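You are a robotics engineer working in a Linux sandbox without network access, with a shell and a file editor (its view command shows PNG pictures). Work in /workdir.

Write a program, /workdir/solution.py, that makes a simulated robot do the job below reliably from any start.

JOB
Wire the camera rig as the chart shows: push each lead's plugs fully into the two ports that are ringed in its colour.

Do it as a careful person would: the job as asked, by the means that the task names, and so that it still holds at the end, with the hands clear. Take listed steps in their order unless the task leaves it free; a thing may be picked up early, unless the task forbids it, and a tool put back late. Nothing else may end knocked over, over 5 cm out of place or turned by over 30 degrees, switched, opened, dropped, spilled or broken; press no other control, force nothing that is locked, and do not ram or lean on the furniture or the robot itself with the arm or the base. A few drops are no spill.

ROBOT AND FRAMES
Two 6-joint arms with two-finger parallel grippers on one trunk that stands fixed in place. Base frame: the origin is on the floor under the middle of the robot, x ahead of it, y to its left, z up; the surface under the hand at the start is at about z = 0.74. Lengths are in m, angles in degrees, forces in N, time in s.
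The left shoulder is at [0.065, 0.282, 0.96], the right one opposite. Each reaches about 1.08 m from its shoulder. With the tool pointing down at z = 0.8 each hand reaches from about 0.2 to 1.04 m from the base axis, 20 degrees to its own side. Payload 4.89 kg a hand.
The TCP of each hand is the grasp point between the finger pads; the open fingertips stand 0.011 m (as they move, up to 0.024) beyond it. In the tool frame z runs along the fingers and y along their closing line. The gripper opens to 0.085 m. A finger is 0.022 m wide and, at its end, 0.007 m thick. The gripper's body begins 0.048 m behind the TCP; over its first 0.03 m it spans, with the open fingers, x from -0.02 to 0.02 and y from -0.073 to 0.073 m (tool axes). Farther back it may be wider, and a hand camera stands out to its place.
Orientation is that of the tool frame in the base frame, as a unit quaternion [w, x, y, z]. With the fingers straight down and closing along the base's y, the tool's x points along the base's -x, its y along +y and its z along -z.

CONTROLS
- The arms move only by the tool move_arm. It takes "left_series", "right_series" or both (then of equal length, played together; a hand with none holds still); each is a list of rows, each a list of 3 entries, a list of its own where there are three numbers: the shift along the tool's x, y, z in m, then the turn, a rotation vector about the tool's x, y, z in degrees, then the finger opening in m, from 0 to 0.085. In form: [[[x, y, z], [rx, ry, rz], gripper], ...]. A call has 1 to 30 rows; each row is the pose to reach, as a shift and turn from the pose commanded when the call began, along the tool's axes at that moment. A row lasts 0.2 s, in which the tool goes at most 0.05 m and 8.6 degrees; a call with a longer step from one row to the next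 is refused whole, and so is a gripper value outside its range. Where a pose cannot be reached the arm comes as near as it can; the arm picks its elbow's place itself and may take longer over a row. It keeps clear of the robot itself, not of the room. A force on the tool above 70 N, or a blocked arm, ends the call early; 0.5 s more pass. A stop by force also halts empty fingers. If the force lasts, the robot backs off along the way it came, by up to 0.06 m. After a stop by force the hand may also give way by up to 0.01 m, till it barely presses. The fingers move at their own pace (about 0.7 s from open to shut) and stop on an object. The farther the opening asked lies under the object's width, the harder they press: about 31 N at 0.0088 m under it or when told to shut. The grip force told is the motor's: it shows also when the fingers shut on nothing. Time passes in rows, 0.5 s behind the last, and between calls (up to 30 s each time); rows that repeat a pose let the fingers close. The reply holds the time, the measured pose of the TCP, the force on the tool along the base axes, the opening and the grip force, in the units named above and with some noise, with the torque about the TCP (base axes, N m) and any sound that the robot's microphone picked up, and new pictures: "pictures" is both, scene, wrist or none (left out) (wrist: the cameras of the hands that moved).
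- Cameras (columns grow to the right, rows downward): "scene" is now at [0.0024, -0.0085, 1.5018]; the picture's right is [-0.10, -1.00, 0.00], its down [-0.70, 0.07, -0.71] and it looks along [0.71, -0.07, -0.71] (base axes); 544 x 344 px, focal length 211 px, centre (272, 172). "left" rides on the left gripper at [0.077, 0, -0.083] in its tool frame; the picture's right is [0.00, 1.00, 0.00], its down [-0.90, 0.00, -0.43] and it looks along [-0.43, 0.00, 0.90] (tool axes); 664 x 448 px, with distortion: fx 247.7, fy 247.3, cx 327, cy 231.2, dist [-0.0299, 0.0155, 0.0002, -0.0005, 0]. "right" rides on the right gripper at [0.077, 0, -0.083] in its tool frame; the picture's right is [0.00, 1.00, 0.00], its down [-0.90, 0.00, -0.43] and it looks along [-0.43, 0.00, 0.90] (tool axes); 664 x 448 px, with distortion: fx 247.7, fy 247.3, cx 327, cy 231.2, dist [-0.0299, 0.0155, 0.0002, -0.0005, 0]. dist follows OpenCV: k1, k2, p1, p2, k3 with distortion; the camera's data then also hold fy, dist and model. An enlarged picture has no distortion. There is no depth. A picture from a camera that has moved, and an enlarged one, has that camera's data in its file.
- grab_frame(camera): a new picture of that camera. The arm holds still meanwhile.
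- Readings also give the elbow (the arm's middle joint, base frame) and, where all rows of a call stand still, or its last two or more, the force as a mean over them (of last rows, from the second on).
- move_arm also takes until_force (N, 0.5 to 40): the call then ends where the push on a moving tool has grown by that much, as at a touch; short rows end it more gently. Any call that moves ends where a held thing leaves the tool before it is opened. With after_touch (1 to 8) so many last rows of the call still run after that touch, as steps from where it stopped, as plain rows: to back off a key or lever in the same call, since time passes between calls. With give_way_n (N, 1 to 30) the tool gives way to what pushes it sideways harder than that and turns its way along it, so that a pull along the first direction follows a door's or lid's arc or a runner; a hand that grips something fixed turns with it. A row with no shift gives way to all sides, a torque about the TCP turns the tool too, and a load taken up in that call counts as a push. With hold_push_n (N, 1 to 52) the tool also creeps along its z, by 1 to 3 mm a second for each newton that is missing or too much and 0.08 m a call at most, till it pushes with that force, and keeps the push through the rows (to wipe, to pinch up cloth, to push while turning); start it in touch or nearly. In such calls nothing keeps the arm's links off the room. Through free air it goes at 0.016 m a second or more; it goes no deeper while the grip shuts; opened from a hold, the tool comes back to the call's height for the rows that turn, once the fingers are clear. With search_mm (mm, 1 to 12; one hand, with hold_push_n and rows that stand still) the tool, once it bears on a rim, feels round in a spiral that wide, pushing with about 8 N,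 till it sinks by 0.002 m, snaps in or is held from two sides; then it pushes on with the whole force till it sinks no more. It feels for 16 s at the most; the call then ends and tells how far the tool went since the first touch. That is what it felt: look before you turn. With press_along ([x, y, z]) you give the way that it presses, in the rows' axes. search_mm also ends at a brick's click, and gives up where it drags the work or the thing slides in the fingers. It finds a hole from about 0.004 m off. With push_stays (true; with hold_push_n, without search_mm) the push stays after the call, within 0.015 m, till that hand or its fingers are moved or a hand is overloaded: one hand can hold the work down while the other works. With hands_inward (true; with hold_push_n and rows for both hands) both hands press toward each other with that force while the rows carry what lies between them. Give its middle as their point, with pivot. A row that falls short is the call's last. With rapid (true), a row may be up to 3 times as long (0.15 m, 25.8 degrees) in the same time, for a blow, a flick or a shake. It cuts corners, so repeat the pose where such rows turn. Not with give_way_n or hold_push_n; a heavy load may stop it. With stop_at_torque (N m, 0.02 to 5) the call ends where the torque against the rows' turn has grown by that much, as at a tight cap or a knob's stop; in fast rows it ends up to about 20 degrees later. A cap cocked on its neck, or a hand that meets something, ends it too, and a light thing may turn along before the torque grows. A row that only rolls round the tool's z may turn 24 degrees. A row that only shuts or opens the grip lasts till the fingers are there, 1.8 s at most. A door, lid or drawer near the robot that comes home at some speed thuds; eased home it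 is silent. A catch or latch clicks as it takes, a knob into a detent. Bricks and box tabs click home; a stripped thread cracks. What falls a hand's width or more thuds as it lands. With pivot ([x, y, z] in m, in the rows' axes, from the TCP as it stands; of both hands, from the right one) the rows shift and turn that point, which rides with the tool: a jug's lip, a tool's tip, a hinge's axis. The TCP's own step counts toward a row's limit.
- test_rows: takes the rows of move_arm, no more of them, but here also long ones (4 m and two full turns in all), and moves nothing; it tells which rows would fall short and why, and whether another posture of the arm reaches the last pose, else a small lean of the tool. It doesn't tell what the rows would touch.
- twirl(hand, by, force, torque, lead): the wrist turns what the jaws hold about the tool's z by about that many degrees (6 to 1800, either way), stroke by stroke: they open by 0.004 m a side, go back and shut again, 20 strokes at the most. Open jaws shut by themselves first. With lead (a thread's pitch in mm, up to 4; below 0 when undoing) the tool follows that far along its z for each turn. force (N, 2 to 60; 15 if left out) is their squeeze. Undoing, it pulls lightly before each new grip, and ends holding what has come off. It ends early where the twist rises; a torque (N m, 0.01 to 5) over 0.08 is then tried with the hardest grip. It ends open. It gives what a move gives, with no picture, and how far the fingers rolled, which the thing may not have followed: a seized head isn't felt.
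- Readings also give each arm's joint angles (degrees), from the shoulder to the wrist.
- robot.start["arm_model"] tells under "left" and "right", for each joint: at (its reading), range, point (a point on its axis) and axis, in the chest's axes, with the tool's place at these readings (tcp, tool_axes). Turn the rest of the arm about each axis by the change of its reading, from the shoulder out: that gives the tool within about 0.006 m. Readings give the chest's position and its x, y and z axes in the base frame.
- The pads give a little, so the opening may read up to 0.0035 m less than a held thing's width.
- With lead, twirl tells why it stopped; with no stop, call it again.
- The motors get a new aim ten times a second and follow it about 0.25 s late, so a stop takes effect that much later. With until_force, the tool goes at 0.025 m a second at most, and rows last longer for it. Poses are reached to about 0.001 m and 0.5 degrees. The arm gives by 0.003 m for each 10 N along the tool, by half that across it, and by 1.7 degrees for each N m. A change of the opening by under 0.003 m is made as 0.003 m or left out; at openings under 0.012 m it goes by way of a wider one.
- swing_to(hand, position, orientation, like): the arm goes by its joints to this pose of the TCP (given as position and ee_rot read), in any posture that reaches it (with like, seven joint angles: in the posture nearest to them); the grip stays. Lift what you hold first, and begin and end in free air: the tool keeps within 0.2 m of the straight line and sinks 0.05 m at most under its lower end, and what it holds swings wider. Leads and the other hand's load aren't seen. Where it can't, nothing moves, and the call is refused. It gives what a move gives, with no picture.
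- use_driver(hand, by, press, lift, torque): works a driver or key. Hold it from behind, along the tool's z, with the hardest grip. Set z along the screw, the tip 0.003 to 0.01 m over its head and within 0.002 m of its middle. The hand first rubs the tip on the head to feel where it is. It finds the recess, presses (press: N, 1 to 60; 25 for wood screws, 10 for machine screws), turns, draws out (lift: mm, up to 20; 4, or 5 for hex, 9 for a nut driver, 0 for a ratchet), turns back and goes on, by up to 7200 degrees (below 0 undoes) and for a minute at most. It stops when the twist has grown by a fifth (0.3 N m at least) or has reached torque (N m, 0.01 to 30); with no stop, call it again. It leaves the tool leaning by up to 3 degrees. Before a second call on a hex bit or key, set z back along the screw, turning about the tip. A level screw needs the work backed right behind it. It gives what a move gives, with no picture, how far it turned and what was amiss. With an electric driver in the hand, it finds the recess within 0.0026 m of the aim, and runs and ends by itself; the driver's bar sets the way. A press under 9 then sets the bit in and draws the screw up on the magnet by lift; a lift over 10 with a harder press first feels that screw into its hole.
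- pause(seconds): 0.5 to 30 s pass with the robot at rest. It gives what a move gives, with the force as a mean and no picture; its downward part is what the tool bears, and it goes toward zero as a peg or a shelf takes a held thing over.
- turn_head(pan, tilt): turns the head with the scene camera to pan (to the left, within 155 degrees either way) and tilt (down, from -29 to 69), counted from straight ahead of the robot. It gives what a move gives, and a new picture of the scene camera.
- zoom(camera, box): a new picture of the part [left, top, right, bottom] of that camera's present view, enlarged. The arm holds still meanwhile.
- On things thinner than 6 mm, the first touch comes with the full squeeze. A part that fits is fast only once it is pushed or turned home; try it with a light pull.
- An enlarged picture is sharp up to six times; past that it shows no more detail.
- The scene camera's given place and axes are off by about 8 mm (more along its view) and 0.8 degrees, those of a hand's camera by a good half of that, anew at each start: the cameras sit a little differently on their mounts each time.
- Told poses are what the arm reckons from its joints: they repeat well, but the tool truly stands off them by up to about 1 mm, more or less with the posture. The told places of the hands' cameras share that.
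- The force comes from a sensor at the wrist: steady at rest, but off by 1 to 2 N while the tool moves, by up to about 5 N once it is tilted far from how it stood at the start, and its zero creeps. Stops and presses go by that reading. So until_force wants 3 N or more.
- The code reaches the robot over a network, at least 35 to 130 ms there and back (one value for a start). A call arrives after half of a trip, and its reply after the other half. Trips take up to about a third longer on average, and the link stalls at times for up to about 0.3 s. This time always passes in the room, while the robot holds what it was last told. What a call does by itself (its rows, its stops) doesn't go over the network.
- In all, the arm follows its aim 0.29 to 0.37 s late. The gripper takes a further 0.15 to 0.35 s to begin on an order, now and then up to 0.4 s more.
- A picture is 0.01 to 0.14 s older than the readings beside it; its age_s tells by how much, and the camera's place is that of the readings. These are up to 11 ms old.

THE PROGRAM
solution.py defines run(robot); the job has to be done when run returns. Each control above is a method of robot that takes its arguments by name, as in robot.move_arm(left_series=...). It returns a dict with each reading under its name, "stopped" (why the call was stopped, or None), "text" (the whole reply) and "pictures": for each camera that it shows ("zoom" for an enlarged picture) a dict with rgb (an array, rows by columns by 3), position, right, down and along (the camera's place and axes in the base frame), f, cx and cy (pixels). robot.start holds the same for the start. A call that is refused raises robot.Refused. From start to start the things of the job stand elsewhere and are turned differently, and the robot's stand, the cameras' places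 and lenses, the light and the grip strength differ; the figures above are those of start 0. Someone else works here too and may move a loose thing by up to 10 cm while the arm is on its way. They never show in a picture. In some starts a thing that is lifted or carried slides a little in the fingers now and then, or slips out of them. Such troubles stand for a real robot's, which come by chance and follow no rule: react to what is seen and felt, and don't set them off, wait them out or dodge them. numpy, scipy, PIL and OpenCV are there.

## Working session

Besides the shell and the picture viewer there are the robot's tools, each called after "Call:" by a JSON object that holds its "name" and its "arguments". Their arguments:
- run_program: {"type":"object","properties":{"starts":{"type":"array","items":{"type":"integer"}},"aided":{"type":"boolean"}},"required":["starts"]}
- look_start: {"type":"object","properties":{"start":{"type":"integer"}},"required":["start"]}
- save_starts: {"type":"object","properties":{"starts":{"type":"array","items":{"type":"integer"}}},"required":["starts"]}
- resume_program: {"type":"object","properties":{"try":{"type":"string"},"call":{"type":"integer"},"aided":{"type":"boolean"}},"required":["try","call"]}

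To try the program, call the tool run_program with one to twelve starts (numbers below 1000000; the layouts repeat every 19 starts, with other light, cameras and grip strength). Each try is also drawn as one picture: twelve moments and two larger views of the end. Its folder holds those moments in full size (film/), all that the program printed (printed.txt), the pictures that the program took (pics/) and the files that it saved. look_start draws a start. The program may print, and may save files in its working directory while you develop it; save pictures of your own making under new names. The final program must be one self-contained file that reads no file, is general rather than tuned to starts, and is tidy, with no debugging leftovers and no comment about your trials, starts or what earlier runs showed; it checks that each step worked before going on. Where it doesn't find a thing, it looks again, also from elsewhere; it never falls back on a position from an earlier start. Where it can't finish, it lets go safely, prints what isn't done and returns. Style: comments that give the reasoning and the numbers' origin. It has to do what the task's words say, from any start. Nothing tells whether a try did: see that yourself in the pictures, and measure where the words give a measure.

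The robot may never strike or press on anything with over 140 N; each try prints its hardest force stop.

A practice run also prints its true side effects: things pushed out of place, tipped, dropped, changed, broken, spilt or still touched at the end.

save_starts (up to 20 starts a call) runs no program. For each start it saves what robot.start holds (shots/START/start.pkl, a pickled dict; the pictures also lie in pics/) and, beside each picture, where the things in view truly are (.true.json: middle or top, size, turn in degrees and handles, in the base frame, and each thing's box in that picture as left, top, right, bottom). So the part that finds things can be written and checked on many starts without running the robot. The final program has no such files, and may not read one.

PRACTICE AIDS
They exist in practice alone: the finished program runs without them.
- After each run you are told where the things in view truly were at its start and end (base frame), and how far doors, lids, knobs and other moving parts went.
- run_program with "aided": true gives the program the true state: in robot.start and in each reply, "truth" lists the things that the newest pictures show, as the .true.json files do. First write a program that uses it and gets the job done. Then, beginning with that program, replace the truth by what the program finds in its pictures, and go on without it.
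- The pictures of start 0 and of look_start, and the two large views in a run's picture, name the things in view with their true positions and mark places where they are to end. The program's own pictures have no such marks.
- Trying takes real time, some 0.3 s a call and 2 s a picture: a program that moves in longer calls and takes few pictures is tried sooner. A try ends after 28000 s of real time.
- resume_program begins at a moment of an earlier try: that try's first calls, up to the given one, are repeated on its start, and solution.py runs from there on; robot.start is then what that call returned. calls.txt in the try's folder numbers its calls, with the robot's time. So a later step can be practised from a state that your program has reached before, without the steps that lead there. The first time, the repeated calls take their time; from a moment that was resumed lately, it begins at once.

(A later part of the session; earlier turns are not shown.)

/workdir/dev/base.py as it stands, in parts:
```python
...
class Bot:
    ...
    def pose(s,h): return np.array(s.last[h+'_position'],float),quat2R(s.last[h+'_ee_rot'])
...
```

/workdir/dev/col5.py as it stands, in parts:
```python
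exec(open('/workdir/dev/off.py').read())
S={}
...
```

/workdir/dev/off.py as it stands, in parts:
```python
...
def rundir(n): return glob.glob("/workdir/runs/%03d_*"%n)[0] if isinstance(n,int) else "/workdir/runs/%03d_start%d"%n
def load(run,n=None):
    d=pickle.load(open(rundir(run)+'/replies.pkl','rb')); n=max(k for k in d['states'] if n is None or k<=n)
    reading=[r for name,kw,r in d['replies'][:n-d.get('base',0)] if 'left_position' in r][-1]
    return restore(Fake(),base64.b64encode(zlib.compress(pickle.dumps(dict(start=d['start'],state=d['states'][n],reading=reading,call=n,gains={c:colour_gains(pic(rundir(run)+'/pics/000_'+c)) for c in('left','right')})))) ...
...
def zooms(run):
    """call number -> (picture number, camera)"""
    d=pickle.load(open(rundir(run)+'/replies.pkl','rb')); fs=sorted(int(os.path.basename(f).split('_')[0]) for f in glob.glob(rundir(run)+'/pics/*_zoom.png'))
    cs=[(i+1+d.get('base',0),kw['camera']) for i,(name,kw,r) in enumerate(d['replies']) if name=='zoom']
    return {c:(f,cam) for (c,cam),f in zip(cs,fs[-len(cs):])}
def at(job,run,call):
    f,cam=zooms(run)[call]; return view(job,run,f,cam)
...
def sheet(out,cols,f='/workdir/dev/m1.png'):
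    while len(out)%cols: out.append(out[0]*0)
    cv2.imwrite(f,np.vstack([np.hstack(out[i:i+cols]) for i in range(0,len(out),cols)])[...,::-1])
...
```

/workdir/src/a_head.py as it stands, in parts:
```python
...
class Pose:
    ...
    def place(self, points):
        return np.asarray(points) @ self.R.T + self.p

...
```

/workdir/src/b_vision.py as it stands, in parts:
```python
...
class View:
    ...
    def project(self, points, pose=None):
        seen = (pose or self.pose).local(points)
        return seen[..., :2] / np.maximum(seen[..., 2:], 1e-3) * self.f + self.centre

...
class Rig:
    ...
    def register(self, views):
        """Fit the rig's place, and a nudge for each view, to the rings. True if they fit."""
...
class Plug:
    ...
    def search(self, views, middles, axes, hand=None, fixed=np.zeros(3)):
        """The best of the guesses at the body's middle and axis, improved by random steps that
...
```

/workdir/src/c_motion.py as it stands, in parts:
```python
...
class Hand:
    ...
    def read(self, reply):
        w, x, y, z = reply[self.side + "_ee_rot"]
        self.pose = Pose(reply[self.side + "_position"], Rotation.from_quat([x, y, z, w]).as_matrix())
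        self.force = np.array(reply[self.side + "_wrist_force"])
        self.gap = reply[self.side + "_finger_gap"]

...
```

View /workdir/dev/m1.png

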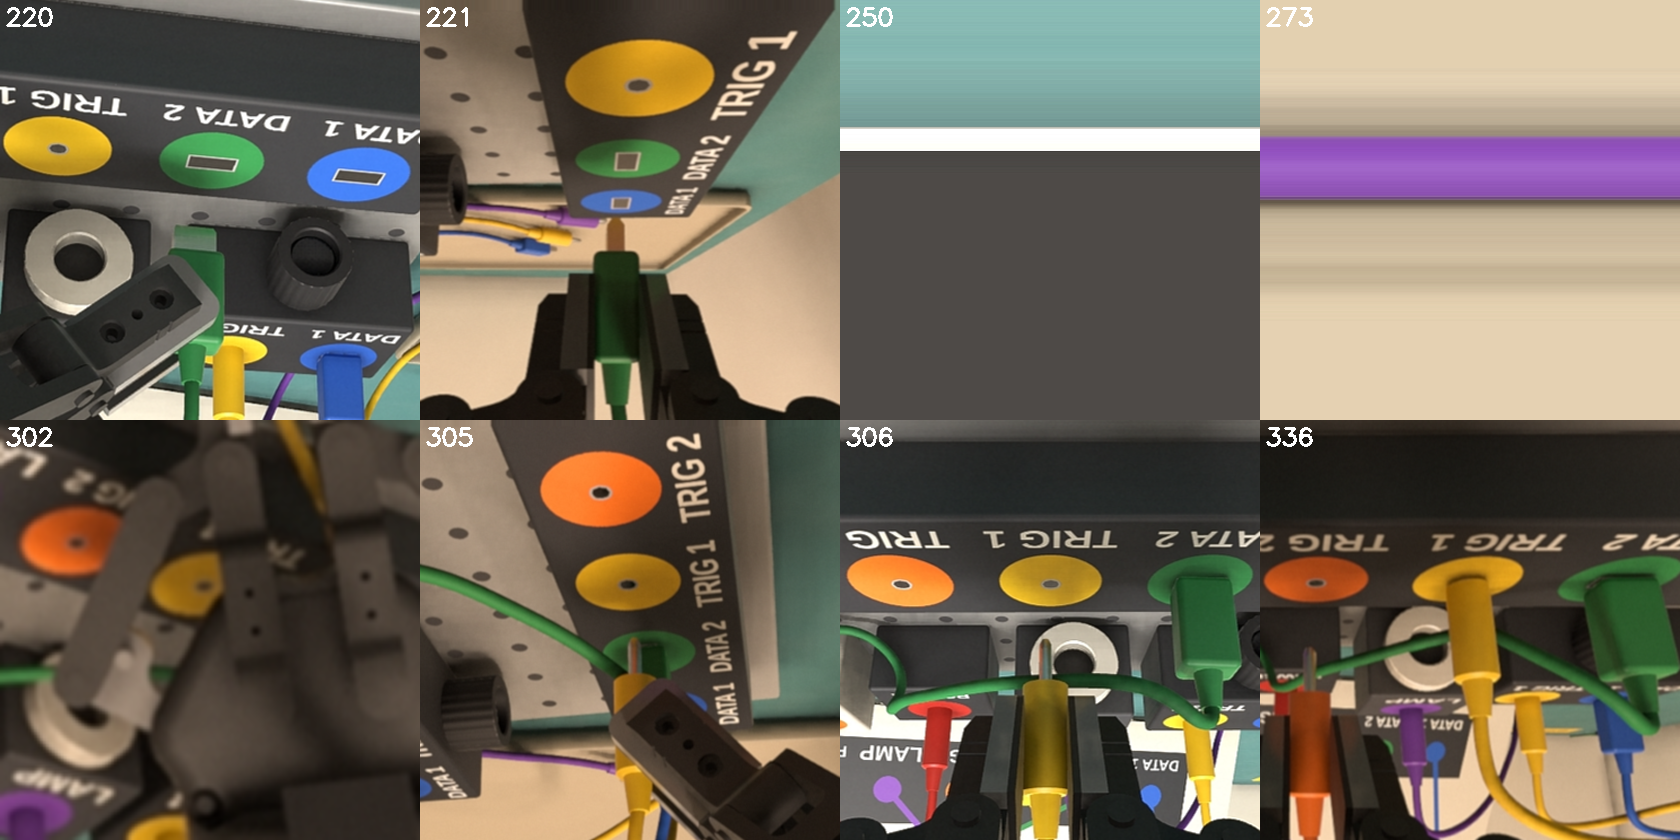

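```bash
cd /workdir; grep -B12 -A22 "SETBACK" runs/019_start1028/log.txt | cut -c1-170 | grep -v "push left"; grep -c . runs/019_start*/log.txt | head -0; grep -h "first look" runs/019_*/log.txt | cut -c1-100; grep -h calibrate runs/019_*/log.txt | cut -c1-120
```

```text
 520.2 #363 ready grasp tilt 45 back 21.0 spare 5.4 depth 0.00
 523.7 #365    call right 5 stopped in row 5 (right hand): the force on the tool changed by as muc [] F [-0.3  0.9  1. ] gap 0.0192
 523.7 #365 descent short -1.8 miss [ 0.1 -0.2 -1.8] z 4.3 [-0.3  0.9  1. ]
 527.5 #369 register [10] 10 rig mm/deg [-0.06  0.34  0.04] nudges [ 0.  -0.4  0.3  0.1  0.4  0.5]
 534.0 #373 register [3, 1] 4 rig mm/deg [-0.15 -0.1  -0.14] nudges [-0.5 -0.3 -0.8  0.1 -0.1  0.3  0.9 -0.7 -0.1  0.5  0.6  0.1]
 534.0 #373 sight ('red', 'hub') share 0.59 moved in hand [ 2.3 -0.3 -0.4] [ 0.   5.2 -0. ] y -0.3 spare 4.1
 535.9 #376 register [3, 1, 0] 4 rig mm/deg [0.14 0.21 0.06] nudges [-0.2 -0.1 -0.5  0.   0.   0.2  0.5 -0.1 -0.   0.1  0.3  0.1  0.   0.
  0.   0.   0.   0. ]
 535.9 #376 sight ('red', 'hub') share 0.59 moved in hand [ 1.8 -0.1 -0.5] [-0.   3.3  0. ] y -0.1 spare 4.3
 538.3 #379 register [3, 1, 0, 3] 7 rig mm/deg [-0.09 -0.16  0.06] nudges [-0.5 -0.1 -0.6  0.1 -0.   0.1 -0.   0.1  0.  -0.1 -0.  -0.   0.  -0.
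  0.  -0.  -0.   0.   0.8  0.2 -0.3 -0.2  0.5  0.3]
 538.3 #379 sight ('red', 'hub') share 0.90 moved in hand [ 1.8 -0.3 -0.5] [-0.   5.1 -0. ] y -0.3 spare 4.1
 538.3 #379 SETBACK the hub's red plug the plug and its ring could not be made out
 544.8 #381 put down short -0.8
 551.9 #387 lying red right mid [ 0.7548 -0.1884  0.7485] rig [  18. -234.] tail 35 pitch -11 roll 0 share 1.00
 551.9 #387 ready grasp tilt 50 back 20.0 spare 5.1 depth 0.00
 554.7 #389 lying2 red mid [ 0.7539 -0.1892  0.7502] rig [  17. -235.] tail 35 pitch -9 roll 0 share 0.98
 554.7 #389 ready grasp tilt 45 back 21.0 spare 5.4 depth 0.00
 557.9 #391 descent short -3.1 miss [-0.4  0.  -3.1] z 4.3 [-1.2  0.3  1.7]
 561.9 #395 register [10] 10 rig mm/deg [ 0.06 -0.1   0.01] nudges [ 0.  -0.4  0.3  0.2  0.4  0.5]
 568.4 #399 register [3, 1] 4 rig mm/deg [-0.21 -0.07 -0.04] nudges [-0.3  0.2 -0.7 -0.1  0.   0.3  0.6 -0.4 -0.1  0.3  0.4  0.1]
 568.4 #399 sight ('red', 'hub') share 0.79 moved in hand [ 1.6 -0.3 -1.2] [ 0.   2.6 -0. ] y -0.3 spare 3.3
 576.8 #405    call right 3  ['heard: snap'] F [-1.1 -1.3 10.4] gap 0.0116
 581.2 #408 DONE ('red', 'hub')
 586.6 #411 register [8] 8 rig mm/deg [0.47 0.2  0.04] nudges [-0.   0.3 -0.1  0.3  0.2  0.6]
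 589.1 #413 register [10] 10 rig mm/deg [-0.4  -0.25 -0.01] nudges [ 0.  -0.8  0.3  0.4  0.   0. ]
 593.9 #416 register [10] 10 rig mm/deg [0.29 0.28 0.01] nudges [-0.   0.3 -0.1 -0.   0.3  1.1]
 596.4 #418 register [9] 9 rig mm/deg [ 0.34 -0.54 -0.01] nudges [ 0.   0.3 -0.1 -0.2  0.2  0.6]
 596.4 #418 standing ('red', 'hub') out 0.4 share 1.66 of 4
 596.4 #418 standing ('red', 'device') out 0.4 share 1.95 of 4
   2.0 #3 first look left 14 True [0.9652718 1.        1.0082684]
   1.8 #3 first look left 11 True [1.0012503 1.        0.9924139]
   2.0 #3 first look left 12 True [0.99569106 1.         0.99907494]
   1.8 #3 first look left 12 True [1.0034571  1.         0.99438614]
   2.2 #3 first look left 14 True [0.91236264 1.         1.0773803 ]
   1.8 #3 first look left 12 True [1.0326288 1.        0.9457016]
   1.8 #3 first look left 12 True [0.9378286 1.        1.014069 ]
   1.8 #3 first look left 12 True [1.279558  1.        0.8661494]
   2.0 #3 first look left 13 True [1.0775012  1.         0.94116837]
   1.8 #3 first look left 12 True [0.96675175 1.         0.9858367 ]
   1.9 #3 first look left 11 True [0.94869596 1.         1.0313811 ]
   2.4 #3 first look left 13 True [1.0054874 1.        0.9869558]
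  28.5 #21 calibrate [7 6 8 6 8 6 7 5 7 5 7 6] [9, 6, 12, 12, 10, 6, 11, 12] 1.0 nudges 1.2 {'left': array([-1.76,  0.81
  27.6 #21 calibrate [7 6 8 6 8 6 7 5 7 4 7 6] [9, 6, 12, 12, 9, 6, 11, 12] 1.0 nudges 1.3 {'left': array([ 1.12,  0.66,
  28.2 #21 calibrate [7 6 8 7 8 6 7 5 7 5 7 6] [9, 7, 12, 12, 9, 6, 12, 12] 1.0 nudges 2.1 {'left': array([-4.43, -3.62,
  28.6 #21 calibrate [7 8 8 6 7 6 7 5 7 5 7 6] [9, 7, 12, 12, 8, 7, 12, 12] 1.0 nudges 1.0 {'left': array([-1.59, -3.67,
  29.4 #21 calibrate [7 6 7 6 7 7 7 5 6 4 7 6] [8, 6, 11, 12, 8, 7, 11, 12] 1.0 nudges 1.4 {'left': array([ 1.8 , -2.87,
  31.5 #22 calibrate [7 6 8 7 8 6 7 5 7 5 7 6] [9, 7, 12, 12, 9, 6, 12, 12] 1.0 nudges 0.9 {'left': array([-2.89,  5.45,
  27.9 #21 calibrate [7 6 8 6 7 6 7 5 7 4 7 6] [9, 6, 12, 12, 8, 6, 11, 12] 1.0 nudges 1.4 {'left': array([-0.05, -4.06,
  29.3 #21 calibrate [7 6 8 6 7 6 7 4 7 4 7 6] [9, 6, 11, 12, 8, 6, 11, 12] 1.0 nudges 1.2 {'left': array([ 3.8 , -3.91,
  28.9 #21 calibrate [7 8 7 6 8 7 7 5 7 4 7 6] [8, 7, 12, 12, 9, 8, 11, 12] 1.0 nudges 1.9 {'left': array([-6.33, -1.19,
  29.0 #21 calibrate [7 6 8 6 8 6 7 5 7 5 7 6] [9, 6, 12, 12, 9, 7, 11, 12] 1.0 nudges 1.7 {'left': array([-1.45,  5.94,
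  26.5 #21 calibrate [7 7 8 6 8 5 7 4 7 5 7 6] [9, 8, 11, 12, 9, 6, 11, 11] 1.0 nudges 2.1 {'left': array([ 1.29,  6.18,
  29.8 #21 calibrate [7 6 8 7 8 6 7 5 7 4 7 6] [9, 7, 12, 12, 9, 6, 11, 12] 1.0 nudges 2.2 {'left': array([ 2.46,  0.75,
```

```bash
cd /workdir; cat > /tmp/v1.py <<'E'
exec(open('/workdir/dev/off.py').read())
out=[]
R=(19,1028)
job=load(R); z=zooms(R); print([c for c in z if c>360])
for c in (372,373,375,378,398,399):
    v=at(job,R,c); im=cv2.resize((v.rgb*255).astype(np.uint8),(600,405))
    cv2.putText(im,str(c),(5,25),0,0.8,(255,255,255),2); out.append(im)
sheet(out,3)
E
python3 /tmp/v1.py
python3 - <<'E'
import re,glob,numpy as np
T={}
for f in sorted(glob.glob('/workdir/runs/01[39]_*/log.txt')):
    prev=None
    for l in open(f):
        m=re.search(r"register \[(\d+), (\d+)\] ",l)
        if m: prev=(int(m[1]),int(m[2]))
        elif 'register' in l: prev=None
        m=re.search(r"sight \('(\w+)', '(\w+)'\) share (\S+)",l)
        if m and prev: T.setdefault(m[1]+' '+m[2],[]).append((*prev,float(m[3])))
for k,v in T.items():
    v=np.array(v); print(k,len(v),*np.percentile(v,[0,10,50],axis=0).T.round(2),(v[:,2]<=0.75).sum())
E
```

```text
[361, 363, 369, 372, 373, 375, 376, 378, 379, 386, 387, 389, 395, 398, 399, 411, 413, 416, 418]
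purple device 24 [3. 3. 4.] [1.  1.3 2. ] [0.85 0.94 0.97] 0
yellow device 24 [3. 3. 3.] [3. 3. 3.] [0.17 0.86 0.92] 1
blue device 24 [2. 2. 2.] [2. 2. 2.] [0.88 0.89 0.92] 0
red device 24 [3. 3. 3.] [2. 2. 2.] [0.91 0.92 0.97] 0
orange device 24 [3. 3. 3.] [2. 2. 2.] [0.87 0.92 0.95] 0
green device 25 [2. 2. 2.] [2. 2. 2.] [0.83 0.88 0.92] 0
green hub 29 [3. 4. 4.] [4. 4. 5.] [0.81 0.85 0.91] 0
blue hub 26 [2.  2.5 3. ] [2. 2. 4.] [0.73 0.86 0.92] 1
yellow hub 24 [5. 5. 5.] [5. 5. 6.] [0.85 0.9  0.94] 0
orange hub 24 [5. 5. 7.] [3. 4. 4.] [0.88 0.89 0.95] 0
purple hub 26 [4. 4. 5.] [4. 6. 6.] [0.19 0.89 0.96] 1
red hub 26 [2. 3. 3.] [1. 1. 2.] [0.28 0.58 0.94] 6
```

View /workdir/dev/m1.png

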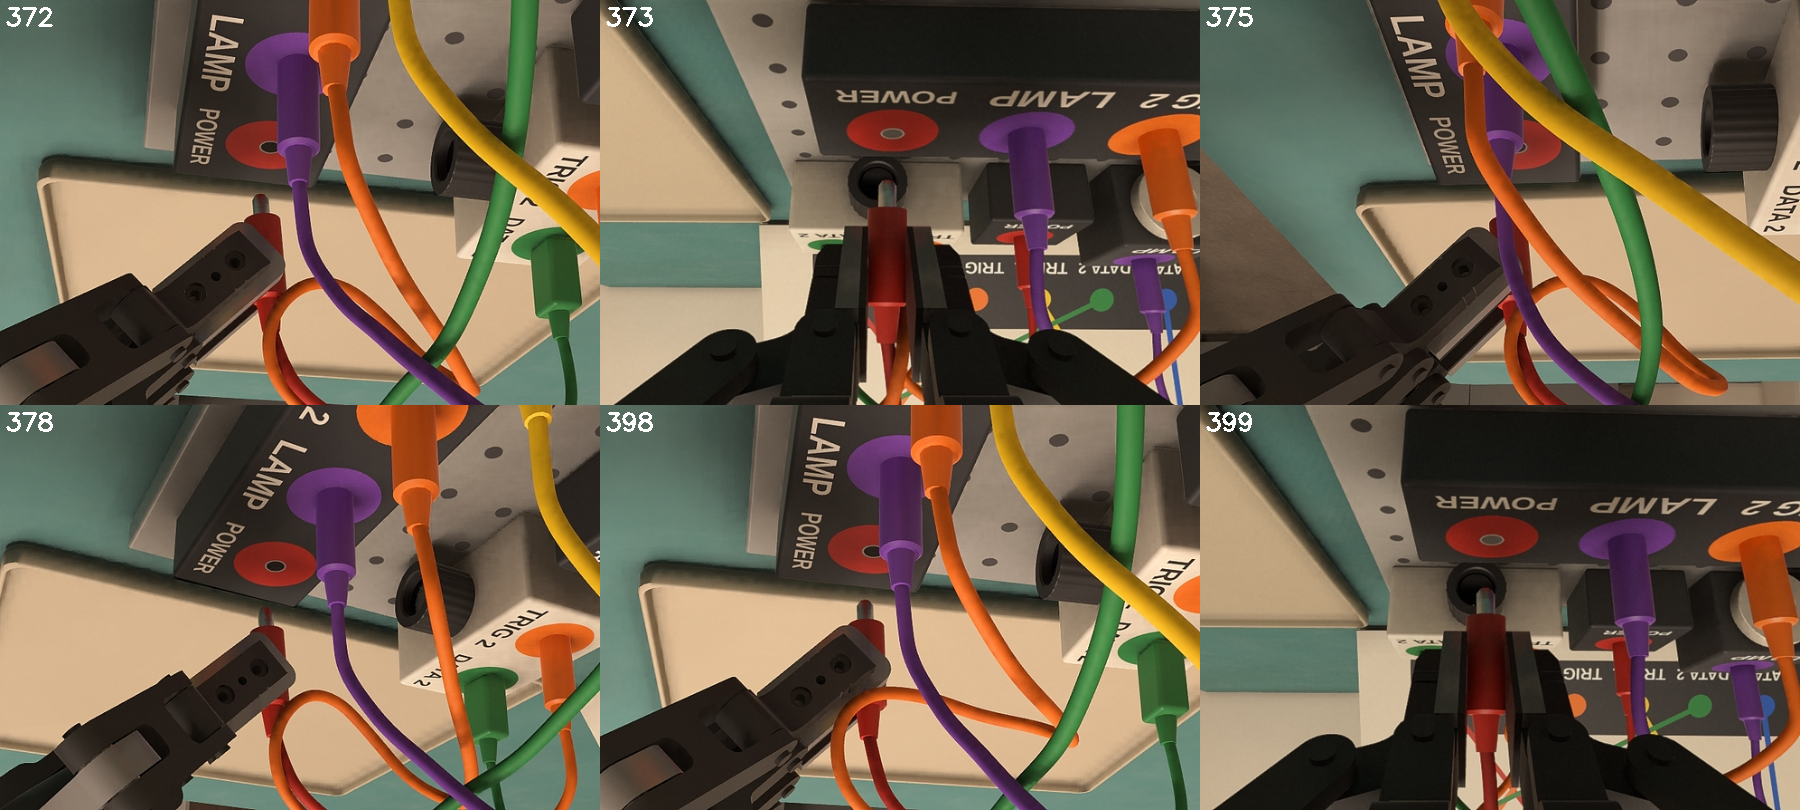

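```bash
cd /workdir; cat > /tmp/v1.py <<'E'
exec(open('/workdir/dev/off.py').read())
out=[]
R=(19,1003)
st=pickle.load(open(rundir(R)+'/replies.pkl','rb'))['states']; job=load(R,min(st)); z=zooms(R); print([c for c in z if c<30]); print({k:(v*1000).round(1).tolist() for k,v in job.rig.ports.items()})
B=np.array([
    [[-0.031, -0.132, -0.028], [0.019, 0.132, 0.0]],
    [[0.088, -0.158, -0.028], [0.132, -0.068, 0.012]],
    [[0.088, 0.068, -0.028], [0.132, 0.158, 0.012]],
    [[0.088, -0.058, -0.028], [0.132, -0.006, 0.006]],
    [[0.080, 0.005, -0.028], [0.132, 0.058, 0.018]],
    [[0.064, -0.128, -0.024], [0.09, -0.098, 0.006]],
    [[0.064, 0.098, -0.024], [0.09, 0.128, 0.006]],
])
for c in [c for c in z if 3<c<22][:6]:
    v=at(job,R,c); job.rig.register([v]); im=cv2.resize((v.rgb*255).astype(np.uint8),None,fx=1.45,fy=1.45)
    for lo,hi in B:
        P=np.array(list(itertools.product(*zip(lo,hi)))); uv=v.project(job.rig.pose.place(P))*1.45+.2
        for i,j in itertools.combinations(range(8),2):
            if (P[i]!=P[j]).sum()==1: cv2.line(im,tuple(uv[i].round().astype(int)),tuple(uv[j].round().astype(int)),(255,255,255),1)
    out.append(cv2.resize(im,(960,648)))
sheet([out[i] for i in (0,2,4,5)],2)
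E
python3 /tmp/v1.py
```

```text
[2, 3, 5, 7, 9, 11, 14, 16, 18, 20, 23, 26, 29]
{('red', 'hub'): [-0.0, -109.9, -0.1], ('red', 'device'): [114.0, -32.0, 5.9], ('orange', 'hub'): [0.0, -22.0, 0.0], ('orange', 'device'): [114.0, -91.9, 11.8], ('yellow', 'hub'): [-0.0, 22.0, 0.0], ('yellow', 'device'): [113.9, 91.9, 11.9], ('green', 'hub'): [0.0, 65.9, 0.0], ('green', 'device'): [114.1, -136.0, 11.6], ('blue', 'hub'): [0.0, 109.9, 0.0], ('blue', 'device'): [114.0, 135.9, 11.9], ('purple', 'hub'): [0.0, -65.9, -0.0], ('purple', 'device'): [113.9, 31.9, 17.9]}
   0.0 #26 register [9] 9 rig mm/deg [-0.09  0.3  -0.  ] nudges [-0.  -0.1  0.1  0.5 -0.2 -0.1]
   0.0 #26 register [6] 6 rig mm/deg [-0.06 -0.09 -0.  ] nudges [ 0.  -0.3  0.   0.1 -0.  -0. ]
   0.0 #26 register [12] 12 rig mm/deg [-0.37 -0.52 -0.03] nudges [ 0.   0.1 -0.1 -0.4  0.3  0.5]
   0.0 #26 register [12] 12 rig mm/deg [0.35 0.43 0.06] nudges [-0.   0.3 -0.3  0.  -0.2 -0.2]
   0.0 #26 register [10] 10 rig mm/deg [ 0.45  0.04 -0.03] nudges [-0.  -0.4  0.5  0.3 -0.  -0. ]
   0.0 #26 register [6] 6 rig mm/deg [ 0.02 -0.25 -0.01] nudges [ 0.   0.2 -0.  -0.1  0.   0.1]
```

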